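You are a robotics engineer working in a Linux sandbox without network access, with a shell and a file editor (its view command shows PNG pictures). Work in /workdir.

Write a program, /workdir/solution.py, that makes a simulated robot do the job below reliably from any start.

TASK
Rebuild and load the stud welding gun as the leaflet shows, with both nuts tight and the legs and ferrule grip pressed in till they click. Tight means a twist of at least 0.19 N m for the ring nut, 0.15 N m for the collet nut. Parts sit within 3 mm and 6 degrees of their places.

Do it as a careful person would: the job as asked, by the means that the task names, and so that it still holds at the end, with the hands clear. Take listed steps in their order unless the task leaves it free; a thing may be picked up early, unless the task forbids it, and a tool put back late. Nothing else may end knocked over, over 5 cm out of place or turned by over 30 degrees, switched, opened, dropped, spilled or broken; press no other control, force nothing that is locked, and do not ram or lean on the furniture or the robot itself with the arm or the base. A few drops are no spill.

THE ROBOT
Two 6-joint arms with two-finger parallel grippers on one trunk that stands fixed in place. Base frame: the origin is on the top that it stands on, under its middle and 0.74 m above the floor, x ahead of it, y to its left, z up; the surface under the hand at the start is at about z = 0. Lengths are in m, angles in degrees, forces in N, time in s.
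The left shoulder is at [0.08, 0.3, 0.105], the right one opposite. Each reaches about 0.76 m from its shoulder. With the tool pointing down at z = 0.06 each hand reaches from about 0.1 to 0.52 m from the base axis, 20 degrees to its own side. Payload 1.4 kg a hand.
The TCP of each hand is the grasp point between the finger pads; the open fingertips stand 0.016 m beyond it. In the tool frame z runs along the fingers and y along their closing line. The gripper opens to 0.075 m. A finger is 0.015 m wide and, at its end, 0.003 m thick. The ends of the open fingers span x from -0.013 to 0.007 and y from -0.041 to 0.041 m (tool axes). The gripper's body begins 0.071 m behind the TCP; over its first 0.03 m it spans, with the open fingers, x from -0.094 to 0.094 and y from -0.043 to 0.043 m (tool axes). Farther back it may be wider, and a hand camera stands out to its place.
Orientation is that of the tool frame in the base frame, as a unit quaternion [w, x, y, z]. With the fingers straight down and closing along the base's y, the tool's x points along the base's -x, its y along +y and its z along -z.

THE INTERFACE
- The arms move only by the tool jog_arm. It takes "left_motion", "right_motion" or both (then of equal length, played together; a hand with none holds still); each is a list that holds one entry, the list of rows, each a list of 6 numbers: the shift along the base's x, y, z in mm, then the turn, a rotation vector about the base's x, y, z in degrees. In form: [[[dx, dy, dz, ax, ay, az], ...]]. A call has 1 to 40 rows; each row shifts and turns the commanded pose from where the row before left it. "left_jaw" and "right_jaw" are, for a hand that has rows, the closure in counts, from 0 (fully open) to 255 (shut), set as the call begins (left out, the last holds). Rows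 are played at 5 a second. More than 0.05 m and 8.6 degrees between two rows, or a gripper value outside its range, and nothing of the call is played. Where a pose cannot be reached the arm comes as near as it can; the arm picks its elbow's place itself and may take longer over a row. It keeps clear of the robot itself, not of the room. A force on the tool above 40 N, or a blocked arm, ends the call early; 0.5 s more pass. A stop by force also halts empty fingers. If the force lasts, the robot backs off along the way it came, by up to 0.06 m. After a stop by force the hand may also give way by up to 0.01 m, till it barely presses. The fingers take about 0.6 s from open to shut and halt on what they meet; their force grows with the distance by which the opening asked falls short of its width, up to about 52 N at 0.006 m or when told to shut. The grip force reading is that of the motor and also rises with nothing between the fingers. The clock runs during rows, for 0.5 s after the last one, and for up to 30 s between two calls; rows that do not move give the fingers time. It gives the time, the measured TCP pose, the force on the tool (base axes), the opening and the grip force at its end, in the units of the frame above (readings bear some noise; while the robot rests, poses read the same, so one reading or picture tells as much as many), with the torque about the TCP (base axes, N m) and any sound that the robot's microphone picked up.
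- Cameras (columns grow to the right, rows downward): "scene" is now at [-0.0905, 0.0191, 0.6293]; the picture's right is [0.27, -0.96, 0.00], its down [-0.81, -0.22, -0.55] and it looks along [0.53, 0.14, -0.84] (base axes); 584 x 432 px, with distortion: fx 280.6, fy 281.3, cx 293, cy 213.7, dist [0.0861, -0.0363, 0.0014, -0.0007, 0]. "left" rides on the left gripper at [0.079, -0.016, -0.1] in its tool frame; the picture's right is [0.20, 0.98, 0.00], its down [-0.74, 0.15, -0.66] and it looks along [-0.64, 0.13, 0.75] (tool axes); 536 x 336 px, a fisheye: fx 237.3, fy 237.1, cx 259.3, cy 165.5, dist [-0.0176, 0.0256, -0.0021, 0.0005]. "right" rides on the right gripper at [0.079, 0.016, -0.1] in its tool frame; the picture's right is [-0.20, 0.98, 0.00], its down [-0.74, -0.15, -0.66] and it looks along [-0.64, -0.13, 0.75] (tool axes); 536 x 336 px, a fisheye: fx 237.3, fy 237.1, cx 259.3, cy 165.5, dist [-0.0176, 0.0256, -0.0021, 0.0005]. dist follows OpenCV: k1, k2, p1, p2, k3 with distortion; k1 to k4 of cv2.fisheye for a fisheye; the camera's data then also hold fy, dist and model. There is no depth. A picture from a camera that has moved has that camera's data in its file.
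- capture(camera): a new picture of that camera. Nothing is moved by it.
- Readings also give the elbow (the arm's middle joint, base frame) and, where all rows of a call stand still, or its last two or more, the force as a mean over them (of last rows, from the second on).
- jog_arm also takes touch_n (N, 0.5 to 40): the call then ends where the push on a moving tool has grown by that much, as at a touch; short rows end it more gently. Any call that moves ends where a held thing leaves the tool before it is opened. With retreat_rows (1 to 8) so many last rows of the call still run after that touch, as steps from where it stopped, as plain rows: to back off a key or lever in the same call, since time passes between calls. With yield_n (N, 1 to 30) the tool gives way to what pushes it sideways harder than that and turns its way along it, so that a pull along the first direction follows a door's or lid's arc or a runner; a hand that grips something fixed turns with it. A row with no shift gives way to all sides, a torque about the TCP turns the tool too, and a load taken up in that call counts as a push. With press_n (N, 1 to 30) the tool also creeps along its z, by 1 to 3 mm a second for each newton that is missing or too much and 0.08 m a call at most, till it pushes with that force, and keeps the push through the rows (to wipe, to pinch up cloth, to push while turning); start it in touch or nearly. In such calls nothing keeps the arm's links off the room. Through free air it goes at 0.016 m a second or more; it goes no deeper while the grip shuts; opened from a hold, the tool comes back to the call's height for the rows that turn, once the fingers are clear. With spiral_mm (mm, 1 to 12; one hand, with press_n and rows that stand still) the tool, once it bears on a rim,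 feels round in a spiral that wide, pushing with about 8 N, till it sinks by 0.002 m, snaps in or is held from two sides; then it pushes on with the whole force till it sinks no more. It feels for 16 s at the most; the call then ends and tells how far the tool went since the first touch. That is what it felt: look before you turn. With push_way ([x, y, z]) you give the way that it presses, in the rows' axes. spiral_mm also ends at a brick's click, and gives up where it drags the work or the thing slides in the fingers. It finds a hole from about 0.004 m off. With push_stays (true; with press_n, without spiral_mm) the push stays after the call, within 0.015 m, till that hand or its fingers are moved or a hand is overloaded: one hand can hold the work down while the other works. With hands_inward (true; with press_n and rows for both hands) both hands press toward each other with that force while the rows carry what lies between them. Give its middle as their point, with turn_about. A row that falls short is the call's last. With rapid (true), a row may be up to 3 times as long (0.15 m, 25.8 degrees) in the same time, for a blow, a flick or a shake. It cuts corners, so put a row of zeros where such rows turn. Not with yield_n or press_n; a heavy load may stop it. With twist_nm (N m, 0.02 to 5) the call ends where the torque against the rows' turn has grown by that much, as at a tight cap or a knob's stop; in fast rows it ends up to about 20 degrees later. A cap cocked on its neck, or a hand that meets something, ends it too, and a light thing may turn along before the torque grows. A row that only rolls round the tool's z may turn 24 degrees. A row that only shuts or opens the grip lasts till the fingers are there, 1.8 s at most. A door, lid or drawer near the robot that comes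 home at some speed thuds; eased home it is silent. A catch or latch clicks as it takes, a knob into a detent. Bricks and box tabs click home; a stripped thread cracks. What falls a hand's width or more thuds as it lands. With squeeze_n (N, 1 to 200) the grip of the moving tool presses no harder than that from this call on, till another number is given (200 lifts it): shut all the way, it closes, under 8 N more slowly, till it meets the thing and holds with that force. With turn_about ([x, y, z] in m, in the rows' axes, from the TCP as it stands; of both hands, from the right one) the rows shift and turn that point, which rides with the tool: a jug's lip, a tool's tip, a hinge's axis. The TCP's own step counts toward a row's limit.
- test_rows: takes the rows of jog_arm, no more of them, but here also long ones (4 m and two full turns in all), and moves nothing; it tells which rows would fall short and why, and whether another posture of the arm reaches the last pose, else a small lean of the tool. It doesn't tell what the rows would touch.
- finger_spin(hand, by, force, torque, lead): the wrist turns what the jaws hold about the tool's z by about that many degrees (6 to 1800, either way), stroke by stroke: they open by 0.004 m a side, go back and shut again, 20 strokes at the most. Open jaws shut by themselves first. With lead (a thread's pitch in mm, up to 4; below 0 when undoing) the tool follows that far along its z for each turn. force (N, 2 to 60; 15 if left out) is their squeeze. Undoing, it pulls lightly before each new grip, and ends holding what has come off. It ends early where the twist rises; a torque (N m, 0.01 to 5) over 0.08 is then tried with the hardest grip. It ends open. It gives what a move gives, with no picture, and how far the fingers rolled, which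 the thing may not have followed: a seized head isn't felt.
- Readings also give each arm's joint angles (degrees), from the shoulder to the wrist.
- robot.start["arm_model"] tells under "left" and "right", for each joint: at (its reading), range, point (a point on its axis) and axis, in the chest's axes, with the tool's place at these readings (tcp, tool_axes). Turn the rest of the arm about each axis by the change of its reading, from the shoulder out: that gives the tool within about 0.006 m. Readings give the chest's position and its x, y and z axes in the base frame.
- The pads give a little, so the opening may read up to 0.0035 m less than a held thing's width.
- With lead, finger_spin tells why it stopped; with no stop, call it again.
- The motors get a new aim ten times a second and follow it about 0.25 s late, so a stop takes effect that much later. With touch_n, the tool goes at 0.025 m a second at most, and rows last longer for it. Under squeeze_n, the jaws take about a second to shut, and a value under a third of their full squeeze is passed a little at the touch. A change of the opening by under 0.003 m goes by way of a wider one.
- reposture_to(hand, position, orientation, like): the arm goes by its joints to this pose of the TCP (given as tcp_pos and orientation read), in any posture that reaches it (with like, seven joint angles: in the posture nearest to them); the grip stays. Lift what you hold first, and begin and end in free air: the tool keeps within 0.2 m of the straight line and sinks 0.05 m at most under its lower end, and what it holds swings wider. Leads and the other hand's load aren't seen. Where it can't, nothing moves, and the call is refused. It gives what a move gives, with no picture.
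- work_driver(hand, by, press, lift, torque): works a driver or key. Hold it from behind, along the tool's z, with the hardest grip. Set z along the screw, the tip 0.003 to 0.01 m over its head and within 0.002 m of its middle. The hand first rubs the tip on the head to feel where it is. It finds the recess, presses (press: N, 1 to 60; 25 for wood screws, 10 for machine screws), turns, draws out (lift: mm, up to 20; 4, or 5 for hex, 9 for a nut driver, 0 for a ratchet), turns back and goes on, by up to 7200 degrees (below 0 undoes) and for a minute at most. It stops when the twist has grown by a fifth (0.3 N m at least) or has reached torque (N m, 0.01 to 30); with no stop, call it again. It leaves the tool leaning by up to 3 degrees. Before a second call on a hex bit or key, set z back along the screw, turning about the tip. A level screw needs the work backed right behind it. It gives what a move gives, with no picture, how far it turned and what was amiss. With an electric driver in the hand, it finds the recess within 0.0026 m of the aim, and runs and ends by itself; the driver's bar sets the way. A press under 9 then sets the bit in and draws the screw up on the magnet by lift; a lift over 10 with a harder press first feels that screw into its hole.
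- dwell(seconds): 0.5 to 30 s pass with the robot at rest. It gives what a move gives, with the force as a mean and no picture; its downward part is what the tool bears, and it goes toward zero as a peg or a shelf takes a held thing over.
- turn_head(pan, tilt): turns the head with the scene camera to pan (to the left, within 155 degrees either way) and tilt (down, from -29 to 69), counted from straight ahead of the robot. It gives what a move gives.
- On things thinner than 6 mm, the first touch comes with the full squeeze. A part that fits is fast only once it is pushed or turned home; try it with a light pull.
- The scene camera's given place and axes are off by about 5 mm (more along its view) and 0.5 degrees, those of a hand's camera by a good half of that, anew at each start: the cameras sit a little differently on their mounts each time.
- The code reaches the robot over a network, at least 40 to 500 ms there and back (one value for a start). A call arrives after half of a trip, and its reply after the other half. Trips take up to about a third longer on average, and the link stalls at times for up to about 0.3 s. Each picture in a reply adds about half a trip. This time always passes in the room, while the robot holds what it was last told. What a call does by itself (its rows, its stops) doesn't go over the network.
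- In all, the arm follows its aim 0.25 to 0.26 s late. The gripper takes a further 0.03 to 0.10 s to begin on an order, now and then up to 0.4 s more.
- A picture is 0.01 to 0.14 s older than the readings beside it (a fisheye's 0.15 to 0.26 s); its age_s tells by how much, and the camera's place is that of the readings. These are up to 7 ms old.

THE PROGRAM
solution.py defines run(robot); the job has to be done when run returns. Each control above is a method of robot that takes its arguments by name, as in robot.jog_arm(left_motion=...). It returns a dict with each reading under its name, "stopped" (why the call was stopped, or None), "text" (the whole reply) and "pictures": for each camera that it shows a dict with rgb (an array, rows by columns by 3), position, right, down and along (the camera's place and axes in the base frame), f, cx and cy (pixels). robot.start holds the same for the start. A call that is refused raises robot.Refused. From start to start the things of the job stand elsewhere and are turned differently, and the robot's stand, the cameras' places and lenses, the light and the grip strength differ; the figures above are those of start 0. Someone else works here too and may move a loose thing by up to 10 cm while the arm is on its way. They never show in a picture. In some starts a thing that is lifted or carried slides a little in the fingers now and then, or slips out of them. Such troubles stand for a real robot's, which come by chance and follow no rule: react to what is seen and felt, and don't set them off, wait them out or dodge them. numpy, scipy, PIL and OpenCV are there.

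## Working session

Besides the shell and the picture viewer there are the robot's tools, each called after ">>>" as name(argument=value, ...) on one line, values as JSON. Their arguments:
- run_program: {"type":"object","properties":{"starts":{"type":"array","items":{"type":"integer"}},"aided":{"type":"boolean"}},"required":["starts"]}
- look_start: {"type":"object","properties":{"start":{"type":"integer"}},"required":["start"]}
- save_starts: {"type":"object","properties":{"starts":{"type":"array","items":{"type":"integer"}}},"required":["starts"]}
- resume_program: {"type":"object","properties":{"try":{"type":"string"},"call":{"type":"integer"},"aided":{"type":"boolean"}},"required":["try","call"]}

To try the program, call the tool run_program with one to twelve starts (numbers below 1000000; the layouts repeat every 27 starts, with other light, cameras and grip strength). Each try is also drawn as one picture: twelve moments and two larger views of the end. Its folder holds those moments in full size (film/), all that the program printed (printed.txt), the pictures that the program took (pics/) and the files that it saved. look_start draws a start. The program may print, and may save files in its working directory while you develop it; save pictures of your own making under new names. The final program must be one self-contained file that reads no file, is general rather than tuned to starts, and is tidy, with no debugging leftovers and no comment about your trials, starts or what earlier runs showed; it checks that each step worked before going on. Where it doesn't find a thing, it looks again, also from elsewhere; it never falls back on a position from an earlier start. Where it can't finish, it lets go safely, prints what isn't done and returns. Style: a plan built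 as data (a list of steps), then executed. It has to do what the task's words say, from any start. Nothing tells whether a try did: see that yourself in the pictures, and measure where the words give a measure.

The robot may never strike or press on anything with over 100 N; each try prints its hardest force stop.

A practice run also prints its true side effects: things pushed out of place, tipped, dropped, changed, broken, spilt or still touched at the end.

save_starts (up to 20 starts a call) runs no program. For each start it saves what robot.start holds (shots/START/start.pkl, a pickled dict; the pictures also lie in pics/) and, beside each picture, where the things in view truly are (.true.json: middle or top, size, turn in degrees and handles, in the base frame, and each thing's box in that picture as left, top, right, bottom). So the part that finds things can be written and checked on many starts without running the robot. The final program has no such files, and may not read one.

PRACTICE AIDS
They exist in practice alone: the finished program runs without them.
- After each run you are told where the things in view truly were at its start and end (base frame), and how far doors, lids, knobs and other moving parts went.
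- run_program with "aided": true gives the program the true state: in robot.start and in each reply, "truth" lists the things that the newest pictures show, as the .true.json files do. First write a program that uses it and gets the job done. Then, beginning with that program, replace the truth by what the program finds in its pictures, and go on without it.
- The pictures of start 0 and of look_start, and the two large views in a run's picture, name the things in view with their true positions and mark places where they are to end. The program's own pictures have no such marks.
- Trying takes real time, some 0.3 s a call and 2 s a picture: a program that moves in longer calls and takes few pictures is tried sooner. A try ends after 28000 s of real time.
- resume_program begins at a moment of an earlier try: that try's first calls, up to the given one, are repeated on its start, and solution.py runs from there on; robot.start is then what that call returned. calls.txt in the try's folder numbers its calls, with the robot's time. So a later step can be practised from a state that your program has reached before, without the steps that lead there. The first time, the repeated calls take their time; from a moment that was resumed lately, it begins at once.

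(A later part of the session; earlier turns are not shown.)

```bash
cd /workdir; ls -la . src tmp; wc -l src/*.py; cat src/geo.py src/kinematics.py
```

```text
.:
total 80
drwxr-xr-x  9 agent agent 4096 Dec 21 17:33 .
drwxr-xr-x 22 root  root  4096 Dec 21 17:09 ..
drwxr-xr-x  2 agent agent 4096 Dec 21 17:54 __pycache__
-rw-r--r--  1 agent agent 2815 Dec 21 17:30 ba.py
-rw-r--r--  1 agent agent 1646 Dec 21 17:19 cam.py
-rw-r--r--  1 agent agent 2659 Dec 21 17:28 dev.py
-rw-r--r--  1 agent agent 2451 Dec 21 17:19 kin.py
-rw-r--r--  1 agent agent 1534 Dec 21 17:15 lib0.py
-rw-r--r--  1 agent agent 2792 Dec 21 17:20 lib1.py
-rw-r--r--  1 agent agent 4607 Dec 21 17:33 models.py
drwxr-xr-x  2 agent agent 4096 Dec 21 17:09 pics
-rwxr-xr-x  1 agent agent   88 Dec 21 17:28 py
drwxr-xr-x 21 agent agent 4096 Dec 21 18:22 runs
drwxr-xr-x 42 agent agent 4096 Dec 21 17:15 shots
-rw-r--r--  1 agent agent 1578 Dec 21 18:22 solution.py
drwxr-xr-x  3 agent agent 4096 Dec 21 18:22 src
drwxr-xr-x  3 agent agent 4096 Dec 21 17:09 start0
drwxr-xr-x  3 agent agent 4096 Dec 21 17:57 tmp
-rw-r--r--  1 agent agent  766 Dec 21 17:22 view.py

src:
total 92
drwxr-xr-x 3 agent agent  4096 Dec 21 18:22 .
drwxr-xr-x 9 agent agent  4096 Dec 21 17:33 ..
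drwxr-xr-x 2 agent agent  4096 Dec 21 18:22 __pycache__
-rw-r--r-- 1 agent agent  6475 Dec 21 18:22 arm.py
-rw-r--r-- 1 agent agent  5576 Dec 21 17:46 belief.py
-rw-r--r-- 1 agent agent 17576 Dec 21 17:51 geo.py
-rw-r--r-- 1 agent agent  4738 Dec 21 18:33 grasps.py
-rw-r--r-- 1 agent agent  2811 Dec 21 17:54 handling.py
-rw-r--r-- 1 agent agent  3646 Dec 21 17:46 kinematics.py
-rw-r--r-- 1 agent agent  5313 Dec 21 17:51 sight.py
-rw-r--r-- 1 agent agent  5988 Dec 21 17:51 space.py
-rw-r--r-- 1 agent agent  5077 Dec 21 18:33 things.py
-rw-r--r-- 1 agent agent  3055 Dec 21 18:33 world.py

tmp:
total 20148
drwxr-xr-x 3 agent agent    4096 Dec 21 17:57 .
drwxr-xr-x 9 agent agent    4096 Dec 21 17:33 ..
-rw-r--r-- 1 agent agent     558 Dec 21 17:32 F.pkl
drwxr-xr-x 2 agent agent    4096 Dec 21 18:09 __pycache__
-rw-r--r-- 1 agent agent 1888203 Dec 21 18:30 a.png
-rw-r--r-- 1 agent agent 3010340 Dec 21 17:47 b.png
-rw-r--r-- 1 agent agent    1782 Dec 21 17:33 ba1.py
-rw-r--r-- 1 agent agent  120823 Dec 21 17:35 ba1s.pkl
-rw-r--r-- 1 agent agent 1506151 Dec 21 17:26 c.png
-rw-r--r-- 1 agent agent     704 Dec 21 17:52 devworld.py
-rw-r--r-- 1 agent agent     485 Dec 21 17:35 err1.py
-rw-r--r-- 1 agent agent    1682 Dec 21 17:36 err2.py
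-rw-r--r-- 1 agent agent    3158 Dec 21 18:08 exp.py
-rw-r--r-- 1 agent agent    2822 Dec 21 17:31 fing.py
-rw-r--r-- 1 agent agent     959 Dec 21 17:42 fr.py
-rw-r--r-- 1 agent agent    1124 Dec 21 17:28 gun0.py
-rw-r--r-- 1 agent agent    3513 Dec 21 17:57 harness.py
-rw-r--r-- 1 agent agent     721 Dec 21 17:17 kin0.py
-rw-r--r-- 1 agent agent 3499976 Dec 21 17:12 m0.png
-rw-r--r-- 1 agent agent 3456532 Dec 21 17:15 m1.png
-rw-r--r-- 1 agent agent 3483434 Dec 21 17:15 m2.png
-rw-r--r-- 1 agent agent 3575124 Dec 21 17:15 m3.png
-rw-r--r-- 1 agent agent     994 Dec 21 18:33 reach.py
-rw-r--r-- 1 agent agent    1320 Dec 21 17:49 selfc.py
-rw-r--r-- 1 agent agent    1579 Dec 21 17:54 show.py
-rw-r--r-- 1 agent agent     567 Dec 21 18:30 t.py
-rw-r--r-- 1 agent agent     290 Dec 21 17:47 t2.py
-rw-r--r-- 1 agent agent     888 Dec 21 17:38 top.py
  147 src/arm.py
  144 src/belief.py
  413 src/geo.py
  111 src/grasps.py
   68 src/handling.py
   80 src/kinematics.py
  117 src/sight.py
  125 src/space.py
   94 src/things.py
   71 src/world.py
 1370 total
import cv2
import numpy as np
from scipy.spatial import ConvexHull
from scipy.spatial.transform import Rotation

# ---------------------------------------------------------------- poses (mm, degrees)

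RAD = np.pi / 180
UP = np.array([0.0, 0.0, 1.0])


def norm(v):
    return float(np.linalg.norm(v))


def unit(v):
    v = np.asarray(v, float)
    return v / (np.linalg.norm(v, axis=-1, keepdims=True) + 1e-12)


def wrap(angle, period=360.0):
    return (angle + period / 2) % period - period / 2


def bearing(v):
    return float(np.arctan2(v[1], v[0]) / RAD)


def rot(vector):
    return cv2.Rodrigues(np.asarray(vector, float) * RAD)[0]


def rotvec(R):
    return Rotation.from_matrix(R[:3, :3]).as_rotvec() / RAD


def rot_x(a):
    return rot([a, 0, 0])


def rot_y(a):
    return rot([0, a, 0])


def rot_z(a):
    return rot([0, 0, a])


def pose(p=(0, 0, 0), R=None):
    T = np.eye(4)
    T[:3, 3] = p
    if R is not None:
        T[:3, :3] = R
    return T


def inv(T):
    return pose(-T[:3, :3].T @ T[:3, 3], T[:3, :3].T)


def apply(T, points):
    return np.asarray(points, float) @ T[:3, :3].T + T[:3, 3]


def twist(d):
    """The pose for a shift d[:3] and a rotation vector d[3:]."""
    return pose(d[:3], rot(d[3:]))


def untwist(T):
    return np.concatenate([T[:3, 3], rotvec(T)])


def shifted(T, v):
    return pose(T[:3, 3] + v, T[:3, :3])


def turned(T, vector, about):
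    R = rot(vector)
    return pose(about + R @ (T[:3, 3] - about), R @ T[:3, :3])


def lean(T):
    """The angle between a pose's z and the vertical."""
    return float(np.arccos(np.clip(T[2, 2], -1, 1)) / RAD)


# ---------------------------------------------------------------- shapes

SKIN = 0.35


class Lathe:
    """A solid of revolution about a vertical axis; the profile runs anticlockwise in (r, z)."""

    def __init__(self, profile, at=(0, 0), rims=None, sides=None):
        self.profile = np.array(profile, float)
        self.at = np.array([*at, 0.0])
        count = len(profile)
        self.rims = [i for i in (range(count) if rims is None else rims) if profile[i][0] > 0]
        self.sides = list(range(count) if sides is None else sides)
        self.radius = self.profile[:, 0].max()
        self.low, self.high = self.profile[:, 1].min(), self.profile[:, 1].max()
        self.corners = self.at + [(x, y, z) for x in (-self.radius, self.radius)
                                  for y in (-self.radius, self.radius) for z in (self.low, self.high)]
        self.table = None

    def curves(self, eye):
        found = [("ring", self.at + [0, 0, z], r) for r, z in self.profile[self.rims]]
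        d = eye - self.at
        far, way = np.hypot(d[0], d[1]) + 1e-6, np.arctan2(d[1], d[0])
        for i in self.sides:
            (r0, z0), (r1, z1) = self.profile[i], self.profile[(i + 1) % len(self.profile)]
            if z1 > z0 and r0 > 0:
                cos = np.clip((r0 + (d[2] - z0) * (r1 - r0) / (z1 - z0)) / far, -1, 1)
                for a in way + np.arccos(cos) * np.array([1, -1]):
                    e = np.array([np.cos(a), np.sin(a), 0])
                    found.append(("line" if abs(cos) < 1 else "none",
                                  self.at + r0 * e + z0 * UP, self.at + r1 * e + z1 * UP))
        return found

    def distance(self, points):
        out = np.hypot(points[:, 0] - self.at[0], points[:, 1] - self.at[1]) - self.radius
        off = np.maximum(self.low - points[:, 2], points[:, 2] - self.high)
        return np.hypot(out.clip(0), off.clip(0)) + np.minimum(np.maximum(out, off), 0)

    def hides(self, points, eye):
        if self.table is None:
            outline = self.profile - [0, self.low]
            outline[outline[:, 0] <= 0, 0] = -2
            table = np.zeros((int((self.high - self.low) * 8) + 17, int(self.radius * 8) + 26), np.uint8)
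            cv2.fillPoly(table, [np.round(outline * 8 + [16, 8]).astype(np.int32)], 1)
            self.table = cv2.distanceTransform(table, cv2.DIST_L2, 3) > SKIN * 8 + 0.5
        p, d = points - self.at, unit(eye - points)
        a = d[:, 0] ** 2 + d[:, 1] ** 2 + 1e-9
        b = (p[:, :2] * d[:, :2]).sum(1)
        root = np.sqrt(np.maximum(b * b - a * ((p[:, :2] ** 2).sum(1) - self.radius ** 2), 0))
        ends = (np.array([self.low, self.high]) - p[:, 2:]) / (d[:, 2:] + 1e-9)
        near = np.maximum(np.maximum((-b - root) / a, ends.min(1)), 0)
        far = np.minimum(np.minimum((-b + root) / a, ends.max(1)), np.linalg.norm(eye - points, axis=1))
        hidden = np.zeros(len(points), bool)
        i = np.flatnonzero(far > near)
        t = near[i, None] + (far - near)[i, None] * np.linspace(0, 1, 28)
        q = p[i, None] + d[i, None] * t[..., None]
        row = np.round((q[..., 2] - self.low) * 8 + 8).astype(int)
        hidden[i] = self.table[row, np.round(np.hypot(q[..., 0], q[..., 1]) * 8 + 16).astype(int)].any(1)
        return hidden


class Hull:
    """A convex solid; edges are the corner pairs that show in pictures (by default all creases)."""

    def __init__(self, corners, edges=None):
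        self.corners = np.array(corners, float)
        hull = ConvexHull(self.corners)
        self.planes = np.unique(hull.equations.round(5), axis=0)
        if edges is None:
            edges = sorted({tuple(sorted(set(hull.simplices[i]) & set(hull.simplices[j])))
                            for i, near in enumerate(hull.neighbors) for j in near
                            if hull.equations[i, :3] @ hull.equations[j, :3] < 0.95})
        self.edges = edges

    def curves(self, eye):
        return [("line", self.corners[i], self.corners[j]) for i, j in self.edges]

    def distance(self, points):
        return (points @ self.planes[:, :3].T + self.planes[:, 3]).max(1)

    def hides(self, points, eye):
        height = points @ self.planes[:, :3].T + self.planes[:, 3] + SKIN
        rise = (eye - points) @ self.planes[:, :3].T + 1e-9
        t = -height / rise
        return np.where(rise < 0, t, 0).max(1).clip(0) < np.where(rise > 0, t, 1).min(1).clip(None, 1)


class Mark:
    """Edges that lie on the surface of a solid."""

    def __init__(self, *curves):
        self.lines = [(kind, np.array(a, float), np.array(b, float)) for kind, a, b in curves]
        self.corners = np.zeros((0, 3))

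    def curves(self, eye):
        return self.lines

    def distance(self, points):
        return np.full(len(points), np.inf)

    def hides(self, points, eye):
        return np.zeros(len(points), bool)


class Balls:
    """Balls (x, y, z, radius) that stand for something in the way."""

    def __init__(self, balls):
        self.balls = balls

    def hides(self, points, eye):
        rays, centres = unit(points - eye), self.balls[:, :3] - eye
        along = (rays @ centres.T).clip(0, np.linalg.norm(points - eye, axis=1)[:, None])
        return ((centres ** 2).sum(1) - 2 * along * (rays @ centres.T) + along ** 2 < self.balls[:, 3] ** 2).any(1)


def box(x, y, z, edges=None):
    return Hull([(a, b, c) for a in x for b in y for c in z], edges)


def tube(inner, outer, low, high, at=(0, 0), **shown):
    return Lathe([(inner, low), (outer, low), (outer, high), (inner, high)], at, **shown)


def edge_points(shape, eye, spacing, counts=None):
    """Points on the edges of a shape (a list of solids) seen from eye, their tangents and curves."""
    curves = [c for solid in shape for c in solid.curves(eye)]
    if counts is None:
        counts = [0 if kind == "none" else
                  int(max(6, 2 * np.pi * b / spacing) if kind == "ring" else norm(b - a) / spacing)
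                  for kind, a, b in curves]
    points, tangents = [], []
    for (kind, a, b), n in zip(curves, counts):
        t = (np.arange(n) + 0.5) / max(n, 1)
        if kind == "ring":
            c, s = np.cos(2 * np.pi * t), np.sin(2 * np.pi * t)
            points.append(a + b * np.stack([c, s, 0 * t], 1))
            tangents.append(np.stack([-s, c, 0 * t], 1))
        else:
            points.append(a + (b - a) * t[:, None])
            tangents.append(np.tile(unit(b - a), (n, 1)))
    return np.concatenate(points), np.concatenate(tangents), np.repeat(np.arange(len(counts)), counts)


def hidden(points, bodies):
    """Which points (camera frame) lie behind one of the bodies, given as (shape, pose in camera)."""
    mask = np.zeros(len(points), bool)
    for shape, T in bodies:
        back = inv(T)
        local = apply(back, points)
        for solid in shape:
            left = np.flatnonzero(~mask)
            mask[left] = solid.hides(local[left], back[:3, 3])
    return mask


# ---------------------------------------------------------------- pictures

class Picture:
    def __init__(self, data):
        u, _, v = np.linalg.svd(np.array([data["right"], data["down"], data["along"]], float).T)
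        self.given = pose(np.array(data["position"]) * 1000, u @ v)
        self.rgb = np.ascontiguousarray(data["rgb"])
        self.f = np.array([data["f"], data.get("fy", data["f"])], float)
        self.c = np.array([data["cx"], data["cy"]], float)
        self.k = np.array([*data.get("dist", ()), 0, 0, 0, 0, 0], float)
        self.fisheye = data.get("model") == "fisheye"
        self.size = np.array(self.rgb.shape[1::-1])
        root = np.sqrt(self.rgb.astype(np.float32) + 12) * 20
        mix = np.array([[0.3, 0.5, 0.2], [1.1, -1.1, 0], [0.5, 0.5, -1.0]], np.float32)
        self.tones = cv2.GaussianBlur(root @ mix.T, (0, 0), 0.55)
        self.fields = {}

    def field(self, blur):
        """The direction of the edges at each pixel (as a doubled angle), smeared by blur pixels."""
        if blur not in self.fields:
            gx = cv2.Sobel(self.tones, cv2.CV_32F, 1, 0) / 8
            gy = cv2.Sobel(self.tones, cv2.CV_32F, 0, 1) / 8
            xx, xy, yy = (gx * gx).sum(2), (gx * gy).sum(2), (gy * gy).sum(2)
            power = xx + yy
            around = cv2.GaussianBlur(power, (0, 0), 1.5)
            field = np.dstack([xx - yy, 2 * xy]) / (0.3 * power + 1.4 * around + 12)[..., None]
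            self.fields[blur] = cv2.GaussianBlur(field, (0, 0), blur) * np.hypot(1, blur) if blur else field
        return self.fields[blur]

    def project(self, points):
        X, k = np.asarray(points, float), self.k
        if self.fisheye:
            r = np.hypot(X[..., 0], X[..., 1]) + 1e-9
            t = np.arctan2(r, X[..., 2]).clip(0, 1.6)
            s = t * t
            m = X[..., :2] * (t * (1 + s * (k[0] + s * (k[1] + s * (k[2] + s * k[3])))) / r)[..., None]
        else:
            x, y = (np.moveaxis(X[..., :2], -1, 0) / np.maximum(X[..., 2], 1e-3)).clip(-1.6, 1.6)
            s = x * x + y * y
            g = 1 + s * (k[0] + s * (k[1] + s * k[4]))
            m = np.stack([x * g + 2 * k[2] * x * y + k[3] * (s + 2 * x * x),
                          y * g + k[2] * (s + 2 * y * y) + 2 * k[3] * x * y], -1)
        return m * self.f + self.c

    def ray(self, pixels):
        aim = (np.asarray(pixels, float) - self.c) / self.f
        m = aim.copy()
        for _ in range(12):
            r = np.linalg.norm(m, axis=-1, keepdims=True) + 1e-9
            d = np.concatenate([m * np.sin(r) / r, np.cos(r)] if self.fisheye else [m, np.ones_like(r)], -1)
            m = m + aim - (self.project(d) - self.c) / self.f
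        return unit(d)

    def shows(self, pixels, border=4):
        inside = ((pixels >= border) & (pixels <= self.size - 1 - border)).all(-1)
        if self.fisheye:
            inside &= np.linalg.norm(pixels - self.c, axis=-1) < 258 - border
        return inside

    def sample(self, pixels, image=None):
        image = self.tones if image is None else image
        grid = np.asarray(pixels, np.float32).reshape(len(pixels), -1, 2)
        values = cv2.remap(image, grid, None, cv2.INTER_LINEAR, borderMode=cv2.BORDER_REPLICATE)
        return values.reshape(pixels.shape[:-1] + image.shape[2:])

    def edges_across(self, pixels, normals, reach):
        """Offsets along each normal and the strength of the edge peaks found there (0 where none)."""
        steps = np.arange(-reach - 1.5, reach + 1.6, 0.5)
        along = normals[:, ::-1] * [1, -1]
        line = pixels[:, None] + normals[:, None] * steps[:, None]
        tones = sum(self.sample(line + along[:, None] * s) for s in (-1.0, 0.0, 1.0)) / 3
        slope = np.linalg.norm(tones[:, 2:] - tones[:, :-2], axis=2)
        a, b, c = slope[:, :-2], slope[:, 1:-1], slope[:, 2:]
        offsets = steps[2:-2] + 0.25 * ((c - a) / np.maximum(2 * b - a - c, 1e-6)).clip(-1, 1)
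        return offsets, np.where((b > a) & (b >= c), b, 0)


EDGE_BIAS = 0.3


class Outline:
    """The edge points of one shape that a picture shows, given its pose T in the camera."""

    def __init__(self, picture, shape, T, bodies=(), spacing=2.0):
        self.picture = picture
        eye = inv(T)[:3, 3]
        points, tangents, curve = edge_points(shape, eye, spacing * norm(eye) / picture.f[0])
        self.points, self.tangents = points, tangents
        X = apply(T, points)
        keep = (X[:, 2] > 10) & picture.shows(picture.project(X))
        keep &= np.abs((unit(X) * (tangents @ T[:3, :3].T)).sum(1)) < 0.95
        keep[keep] = ~hidden(X[keep], [(shape, T), *bodies])
        self.kept, self.all_curves = keep, curve
        self.points, self.tangents, self.curve = points[keep], tangents[keep], curve[keep]

    def __len__(self):
        return len(self.points)

    def project(self, T):
        pixels = self.picture.project(apply(T, self.points))
        along = unit(self.picture.project(apply(T, self.points + 0.05 * self.tangents)) - pixels)
        return pixels, along[:, ::-1] * [1, -1]

    def jacobian(self, T, pixels, normals):
        """How far each point moves across its edge for a twist of the shape in its own frame."""
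        X = apply(T, self.points)
        g = np.stack([((self.picture.project(X + 0.01 * T[:3, i]) - pixels) * normals).sum(1) * 100
                      for i in range(3)], 1)
        return np.hstack([g, np.cross(self.points, g) * RAD])

    def match(self, pixels, normals, spread):
        """For each point the offset to its likeliest edge, and how much that is to be trusted."""
        offsets, strength = self.picture.edges_across(pixels, normals, float(np.ceil(2.5 * spread)))
        clear = strength ** 2 / (strength ** 2 + 6.0 ** 2)
        likely = clear * strength ** 0.3 * np.exp(-0.5 * (offsets / spread) ** 2)
        rows, best = np.arange(len(pixels)), likely.argmax(1)
        found = offsets[rows, best]
        trust = clear[rows, best] * np.exp(-0.5 * (found / spread) ** 2)
        return found, trust * likely[rows, best] / (likely.sum(1) + 1e-9)

    def equations(self, T, blur):
        """Six equations of unit noise for the twist that lays the outline on the edges, and the mean trust."""
        pixels, normals = self.project(T)
        offsets, trust = self.match(pixels, normals, blur)
        rows = np.column_stack([self.jacobian(T, pixels, normals), offsets])
        weight = trust / (0.75 * blur) ** 2
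        member = (self.curve == np.unique(self.curve)[:, None]) * weight
        shared = member @ rows
        normal = rows.T @ (rows * weight[:, None]) - shared.T @ (shared / (member.sum(1) + EDGE_BIAS ** -2)[:, None])
        power, axes = np.linalg.eigh(normal[:6, :6])
        root = np.sqrt(power.clip(1e-9))
        return (axes * root).T, axes.T @ normal[:6, 6] / root, float(trust.mean())

    def score(self, T, twists, blur, most=160):
        """How well the picture's edges agree with the outline after each of the twists."""
        pick = slice(None, None, max(1, len(self) // most))
        pixels, normals = (v[pick] for v in self.project(T))
        moved = pixels[:, None] + np.einsum("nij,kj->nki", self.flow(T)[pick], twists, optimize=True)
        field = self.picture.sample(moved, self.picture.field(blur))
        doubled = np.stack([normals[:, 0] ** 2 - normals[:, 1] ** 2, 2 * normals.prod(1)], 1)
        return np.einsum("nki,ni->k", field, doubled.astype(np.float32), optimize=True) / len(pixels)

    def flow(self, T):
        X = apply(T, self.points)
        g = np.stack([self.picture.project(X + 0.01 * T[:3, i]) - self.picture.project(X)
                      for i in range(3)], 2) * 100
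        return np.concatenate([g, np.cross(self.points[:, None], g) * RAD], 2)

    def search(self, T, covariance):
        """The twist within the covariance that best lays the outline on the picture, and its score."""
        flow = self.flow(T)
        values, vectors = np.linalg.eigh(covariance)
        root = vectors * np.sqrt(values.clip(0))
        power, axes = np.linalg.eigh(root.T @ np.einsum("nij,nik->jk", flow, flow) @ root / len(self))
        sigma = np.sqrt(power.clip(1e-12))
        basis, sigma = (root @ axes)[:, sigma > 0.5], sigma[sigma > 0.5]
        rng = np.random.default_rng(0)
        count = int(min(12000, 40 * np.prod(1 + sigma * 1.2)))
        z = rng.normal(size=(count, len(sigma))) * 1.25
        z[0] = 0
        cost = min(0.02, 1.0 / len(self))
        for blur, keep, step in ((2.0, 60, 1.6), (1.2, 40, 1.0), (1.2, 20, 0.7), (0, 8, 0.4), (0, 1, 0)):
            score = self.score(T, z @ basis.T, blur)
            order = np.argsort(cost * (z * z).sum(1) - score)[:keep]
            z, best = z[order], score[order[0]]
            if step:
                z = np.concatenate([z, (z[:, None] + rng.normal(size=(keep, 30, len(sigma)))
                                        * np.minimum(step / sigma, 0.7)).reshape(keep * 30, len(sigma))])
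        return basis @ z[0], float(best)
from geo import *

# ---------------------------------------------------------------- the arms' geometry

SIDES = ("left", "right")
SHOULDER = {"left": np.array([60.0, 300, 105]), "right": np.array([60.0, -300, 105])}
LIMITS = {"left": np.array([[-173.0, -88, -88, -178, -88, -118], [148, 118, 85, -2, 88, 118]]),
          "right": np.array([[-148.0, -88, -88, -178, -88, -118], [173, 118, 85, -2, 88, 118]])}
LINKS = ((0, 0, 0), (20, 0, 0), (0, 0, 264), (245, 0, 60), (0, 0, -74), (0, 0, 0))
AXES = (2, 1, 1, 1, 0, 2)
DOWN = np.diag([-1.0, 1, -1])
TOOL = pose((-44, 0, -166.3), DOWN)


def pointing(yaw, pitch):
    """The tool's orientation with its fingers tipped from straight down by pitch toward yaw."""
    return rot_z(yaw) @ rot_y(-pitch) @ DOWN


def link_poses(side, q):
    """The poses of the six links and of the tool, for joint angles of shape (..., 6)."""
    q = np.asarray(q, float) * RAD
    T, poses = pose(SHOULDER[side]), []
    for j, (link, axis) in enumerate(zip(LINKS, AXES)):
        a, b = (axis + 1) % 3, (axis + 2) % 3
        joint = np.tile(pose(link), q.shape[:-1] + (1, 1))
        joint[..., a, a] = joint[..., b, b] = np.cos(q[..., j])
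        joint[..., b, a], joint[..., a, b] = np.sin(q[..., j]), -np.sin(q[..., j])
        T = T @ joint
        poses.append(T)
    return np.stack(poses + [T @ TOOL], -3)


def forward(side, q):
    return link_poses(side, q)[..., 6, :, :]


def joint_rates(side, q, point=None):
    """Shift of a point (by default the TCP) and turn of the tool per degree of each joint."""
    poses = link_poses(side, q)
    axes = poses[np.arange(6), :3, AXES]
    point = poses[6, :3, 3] if point is None else point
    return np.hstack([np.cross(axes, point - poses[:6, :3, 3]) * RAD, axes]).T


def inverse(side, T):
    """Joint angles for tool poses of shape (..., 4, 4); NaN where the arm is too short."""
    wrist = T @ inv(TOOL)
    x, y, z = np.moveaxis(wrist[..., :3, 3] - SHOULDER[side], -1, 0)
    turn = np.arctan2(y, x)
    cos, sin = np.cos(turn)[..., None], np.sin(turn)[..., None]
    ahead = cos * wrist[..., 0, :3] + sin * wrist[..., 1, :3]
    across = cos * wrist[..., 1, :3] - sin * wrist[..., 0, :3]
    slope = np.arctan2(ahead[..., 2], wrist[..., 2, 2])
    r = np.hypot(x, y) - LINKS[1][0] - LINKS[4][2] * np.sin(slope)
    z = z - LINKS[4][2] * np.cos(slope)
    upper, fore, far = LINKS[2][2], norm(LINKS[3]), np.hypot(r, z)
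    bend = (upper ** 2 + far ** 2 - fore ** 2) / (2 * upper * far)
    lift = np.arctan2(r, z) - np.arccos(np.where(np.abs(bend) <= 1, bend, np.nan))
    elbow = np.arctan2(r - upper * np.sin(lift), z - upper * np.cos(lift)) - np.arctan2(LINKS[3][0], LINKS[3][2])
    return np.stack([turn, lift, elbow - lift, slope - elbow, -np.arcsin(across[..., 2].clip(-1, 1)),
                     np.arctan2(across[..., 0], across[..., 1])], -1) / RAD


def joint_room(side, q):
    """How far the joint nearest to its end is from it."""
    return np.nan_to_num(np.minimum(q - LIMITS[side][0], LIMITS[side][1] - q).min(-1), nan=-99)


def between(a, b, step):
    """Evenly spaced values after a up to b, no component moving by more than step."""
    count = max(1, int(np.ceil(np.abs((np.asarray(b, float) - a) / step).max() - 1e-6)))
    return [a + (np.asarray(b, float) - a) * (i + 1) / count for i in range(count)]


def straight(A, B, mm, degrees):
    """Poses after A up to B along a straight line."""
    shift, turn = B[:3, 3] - A[:3, 3], rotvec(B[:3, :3] @ A[:3, :3].T)
    return [pose(A[:3, 3] + t * shift, rot(t * turn) @ A[:3, :3])
            for t in between(0.0, 1.0, 1 / max(norm(shift) / mm, norm(turn) / degrees, 1))]
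```

```bash
cd /workdir; cat src/belief.py src/things.py
```

```text
from kinematics import *

# ---------------------------------------------------------------- what is where: one Kalman filter


def adjoint(T):
    """Turns a twist in the frame T into the same twist in T's parent."""
    R, p = T[:3, :3], T[:3, 3]
    return np.block([[R, np.cross(p, R.T).T * RAD], [np.zeros((3, 3)), R]])


def spread(sigma, about=None):
    """The covariance of a twist with these deviations along the axes of the frame about."""
    covariance = np.diag(np.square(sigma, dtype=float))
    return covariance if about is None else adjoint(about) @ covariance @ adjoint(about).T


class Belief:
    """The joint uncertainty of all frames: hands, cameras, fixtures and parts."""

    def __init__(self):
        self.frames = []
        self.covariance = np.zeros((0, 0))

    def add(self, sigma):
        start = len(self.covariance)
        self.covariance = np.pad(self.covariance, (0, len(sigma)))
        self.covariance[start:, start:] = spread(sigma)
        return slice(start, start + len(sigma))

    def relative(self, a, b):
        """The pose of frame b in frame a (None is the table), and its derivative by the state."""
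        if a is None:
            return b.pose, b.jacobian()
        T = inv(a.pose) @ b.pose
        return T, b.jacobian() - adjoint(inv(T)) @ a.jacobian()

    def doubt(self, a, b):
        J = self.relative(a, b)[1]
        return J @ self.covariance @ J.T

    def fuse(self, a, b, weights, values):
        """Takes in that weights @ (the error twist of b in a) was measured as values, at unit noise."""
        H = weights @ self.relative(a, b)[1]
        cross = self.covariance @ H.T
        gain = cross @ np.linalg.inv(H @ cross + np.eye(len(H)))
        self.covariance = self.covariance - gain @ cross.T
        self.covariance = (self.covariance + self.covariance.T) / 2
        for frame in self.frames:
            frame.correct(gain @ values)

    def rewrite(self, slot, rows, noise):
        """Replaces the errors in slot by rows @ (the state's error) plus noise."""
        F = np.eye(len(self.covariance))
        F[slot] = rows
        self.covariance = F @ self.covariance @ F.T
        self.covariance[slot, slot] += noise


class Frame:
    """An uncertain pose that rides on a parent frame, or stands on the table."""

    def __init__(self, belief, T, sigma, parent=None):
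        self.belief, self.local, self.parent = belief, T, parent
        self.slot = belief.add(sigma)
        belief.frames.append(self)

    @property
    def pose(self):
        return self.local if self.parent is None else self.parent.pose @ self.local

    @property
    def position(self):
        return self.pose[:3, 3]

    def own_rows(self):
        return np.eye(len(self.belief.covariance))[self.slot]

    def jacobian(self):
        if self.parent is None:
            return self.own_rows()
        return self.own_rows() + adjoint(inv(self.local)) @ self.parent.jacobian()

    def correct(self, error):
        self.local = self.local @ twist(error[self.slot])

    def put(self, T, sigma, parent=None):
        """Forgets all that was known and starts from T in the parent."""
        self.local, self.parent = T, parent
        self.belief.rewrite(self.slot, 0, spread(sigma))

    def ride(self, parent):
        """Stays where it is, but from now on moves with this parent."""
        self.local, rows = self.belief.relative(parent, self)
        self.parent = parent
        self.belief.rewrite(self.slot, rows, 0)

    def loosen(self, sigma, about=None):
        self.belief.covariance[self.slot, self.slot] += spread(sigma, about)

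    def tie(self, other, T, sigma, about=None):
        """Takes in that this frame lies at T in the other, within sigma along the axes of about."""
        weights = np.diag(1 / np.array(sigma, float)) @ adjoint(np.eye(4) if about is None else inv(about))
        error = untwist(inv(self.belief.relative(other, self)[0]) @ T)
        self.belief.fuse(other, self, weights, weights @ error)


class Wrist(Frame):
    """Where a hand truly is: the read joints plus their offsets, a shift, and a drifting rest."""

    DRIFT = np.array([0.8, 0.8, 0.8, 0.25, 0.25, 0.25])

    def __init__(self, belief, side):
        super().__init__(belief, np.eye(4), self.DRIFT)
        self.side, self.joints, self.offsets = side, None, np.zeros(9)
        self.offset_slot = belief.add([1.0, 0.8, 0.8, 2.6, 2.2, 2.6, 11, 9, 4])

    def true(self, q):
        return pose(self.offsets[6:]) @ forward(self.side, q + self.offsets[:6]) @ self.local

    def joints_for(self, T):
        """What the joints have to read for the hand to be truly at T."""
        return inverse(self.side, pose(-self.offsets[6:]) @ T @ inv(self.local)) - self.offsets[:6]

    @property
    def pose(self):
        return self.true(self.joints)

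    def jacobian(self):
        J, back = self.own_rows(), self.pose[:3, :3].T
        rates = np.hstack([joint_rates(self.side, self.joints + self.offsets[:6]), np.eye(6, 3)])
        J[:, self.offset_slot] = np.kron(np.eye(2), back) @ rates
        return J

    def correct(self, error):
        super().correct(error)
        self.offsets = self.offsets + error[self.offset_slot]

    def move(self, joints):
        if self.joints is not None and norm(joints - self.joints) > 0.15:
            kept = np.exp(-0.01 - norm(joints - self.joints) / 120)
            self.local = twist(kept * untwist(self.local))
            self.belief.rewrite(self.slot, kept * self.own_rows(), spread(self.DRIFT) * (1 - kept ** 2))
        self.joints = joints
from dataclasses import dataclass

from belief import *

# ---------------------------------------------------------------- the things of the job

BLOCK_TOP, BOSS_TOP, LEG_SPAN = 113.7, 124.9, 46.0
BORE = [(11.1 * x, 11.1 * y, BOSS_TOP) for x, y in ((1, 1), (-1, 1), (-1, -1), (1, -1))]

GUN = [box((-29, 29), (-60, 60), (89, BLOCK_TOP)),
       tube(0, 18.5, BLOCK_TOP, BOSS_TOP),
       Mark(*[("ring", (0, y, BLOCK_TOP), 5.2) for y in (-LEG_SPAN, LEG_SPAN)],
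            *[("line", BORE[i], BORE[i - 1]) for i in range(4)]),
       box((-54.8, 54.8), (-75, 75), (0, 7.9)),
       tube(0, 39.3, 7.9, 28.1),
       tube(0, 30.75, 28.1, 89, rims=[1]),
       *[tube(0, 5.7, 7.9, 11.5, (x, y), rims=[2], sides=[]) for x in (-41, 41) for y in (-61, 61)],
       Hull([(x, y, z) for y in (-15, 15) for x, z in ((20, 46.5), (20, 75.8), (137, 26.6), (137, 57.2))],
            [(0, 2), (1, 3), (2, 3), (4, 6), (5, 7), (6, 7), (3, 7), (2, 6)]),
       box((30, 66), (-8, 8), (66, 84), []),
       Hull([(x, y, z) for y in (-13, 13) for x, z in ((137, 30), (137, 54), (180, 0), (218, 0), (218, 30))], [])]

RACK = [box((-18, 18), (-120, 70), (3.3, 18.6)),
        box((-18, 18), (-139, 89), (0, 3.3), [(1, 3), (5, 7), (1, 5), (3, 7)]),
        Mark(("ring", (0, 50, 18.6), 6))]

LEAFLET = [Hull([(x, y, z) for x in (-210.5, 210.5) for y, z in ((-95, 4), (55, 264.7), (-92, 0), (97, 0), (59, 262))],
                [(0, 5), (1, 6), (0, 1), (5, 6)])]

BACK_WALL = [box((0, 300), (-2000, 2000), (-800, 1500), [])]
MAST = [tube(0, 62, 0, 12), tube(0, 45, 12, 50), tube(0, 25, 50, 700)]
ARM_FOOT = [box((-38, 38), (-102, 102), (0, 5))]

SPRING = [tube(7.2, 8.6, 0.9, 20.9, rims=[1, 2, 3])]
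PISTON = [box((-9.6, 9.6), (-9.6, 9.6), (0.4, 12.8)),
          Lathe([(0, 12.8), (8.85, 12.8), (8.85, 41), (8.85, 57.6), (6.55, 57.6), (6.55, 42), (0, 42)],
                rims=[1, 2, 3, 4])]
RING_NUT = [tube(9.65, 23.55, 0.5, 15.5, rims=[1, 2, 3])]
BELLOWS = [Lathe([(9.6, 0.9), (12.3, 0.9), (15.3, 2.4), (15.3, 18.1), (12.3, 20), (9.6, 20)], rims=[0, 2, 3, 5])]
COLLET = [tube(4.0, 5.7, 0.7, 37)]
COLLET_NUT = [tube(6.3, 13.2, 0.5, 15.6, rims=[1, 2, 3])]
STUD = [tube(0, 3.6, 0.8, 48)]
LEG = [Lathe([(0, 1), (4.9, 1), (4.9, 103.6), (2.95, 103.6), (2.95, 116), (0, 116)], rims=[1, 2, 4])]
FOOT_PLATE = [tube(12.2, 19.9, 0.7, 10.1),
              *[tube(3.5, 8.9, 0.7, 8.2, (x, 0)) for x in (-LEG_SPAN, LEG_SPAN)],
              *[box(x, (-7.5, 7.5), (0.7, 8), [(0, 4), (1, 5), (2, 6), (3, 7)]) for x in ((-41, -17), (17, 41))]]
GRIP = [Lathe([(5.6, 0.6), (11.75, 0.6), (11.75, 11), (15.2, 11), (15.2, 19.3), (9, 19.3), (9, 10.8), (5.6, 10.8)],
              rims=[0, 1, 3, 4, 5, 7])]
FERRULE = [tube(4.4, 8.45, 0.6, 15.4)]


def finger_shape(sign, width, carrier):
    def corners(*points):
        return [(x, sign * (y + width / 2), z) for x, y, z in points]

    middle = (7.5, 0, -12.6), (7.5, 6.5, -12.6), (-16.5, 0, 1.9), (-16.5, 6.5, 1.9)
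    heel = (-42.8, 0, -38.1), (-42.8, 12.5, -38.1)
    solids = [Hull(corners((7.5, 0, 15.6), (7.5, 1.5, 15.6), (-4.5, 0, 15.6), (-4.5, 1.5, 15.6), *middle),
                   [(1, 5), (2, 6), (0, 2)]),
              Hull(corners(*middle, (11.7, 0, -51.6), (11.7, 20.9, -57.9), *heel), [(1, 5), (2, 6)]),
              Hull(corners((11.7, 3, -57.9), (11.7, 20.9, -57.9), (11.7, 4, -64), (11.7, 20.9, -64), *heel,
                           (-60, 0, -64.6), (-60, 20.9, -64.6), (-20, 3, -64.6), (-20, 20.9, -64.6)),
                   [(1, 3)] if carrier else [(1, 3), (2, 3), (3, 9)])]
    if carrier:
        solids.append(Hull(corners(*[(x, y, z) for x in (-25, 11.7) for y in (-32, 20.9) for z in (-68.6, -65.3)]),
                           [(5, 7), (6, 7), (2, 6)]))
    return solids


def hand_shape(side, width):
    sign = 1 if side == "left" else -1
    return [*finger_shape(sign, width, True), *finger_shape(-sign, width, False),
            box((-94, 8), (-43, 43), (-130, -69), [])]


# Balls (x, y, z, radius) that enclose each link, in the link's frame.
LINK_BALLS = ([(0, 0, -75, 42), (0, 0, -35, 42), (20, 0, 0, 52)],
              [(0, 0, 60, 42), (0, 0, 110, 38), (0, 0, 160, 40), (0, 0, 210, 48), (0, 0, 264, 60)],
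              [(15, 0, 55, 56), (75, 0, 60, 46), (130, 0, 60, 38), (185, 0, 60, 38), (245, 0, 60, 50)],
              [(10, 0, -35, 44), (40, 0, -72, 42)],
              [(0, 0, 0, 38)],
              [(0, 0, -38, 35)])


def hand_balls(side, width):
    """Balls that enclose the gripper's body, its camera and then its fingers, in the tool frame."""
    y = -16 if side == "left" else 16
    balls = [(x, side_y, -92, 29) for x in (-72, -44, -14) for side_y in (-21, 21)]
    balls += [(22, y, -125, 16), (50, y, -120, 14), (81, y, -106, 22)]
    for z, count in ((-57, 3), (-41, 3), (-27, 4), (-15, 4), (-5, 4), (3, 4), (9, 4), (14.2, 4)):
        half = 0.75 + 0.135 * (15.6 - z)
        for x in np.linspace(-4.5 - 0.72 * (15.6 - z) + half, 7.5 - 0.1 * min(z + 12, 0) - half, count):
            balls += [(x, sign * (width / 2 + half), z, half * 1.15 + 0.3) for sign in (-1, 1)]
    return np.array(balls)
```

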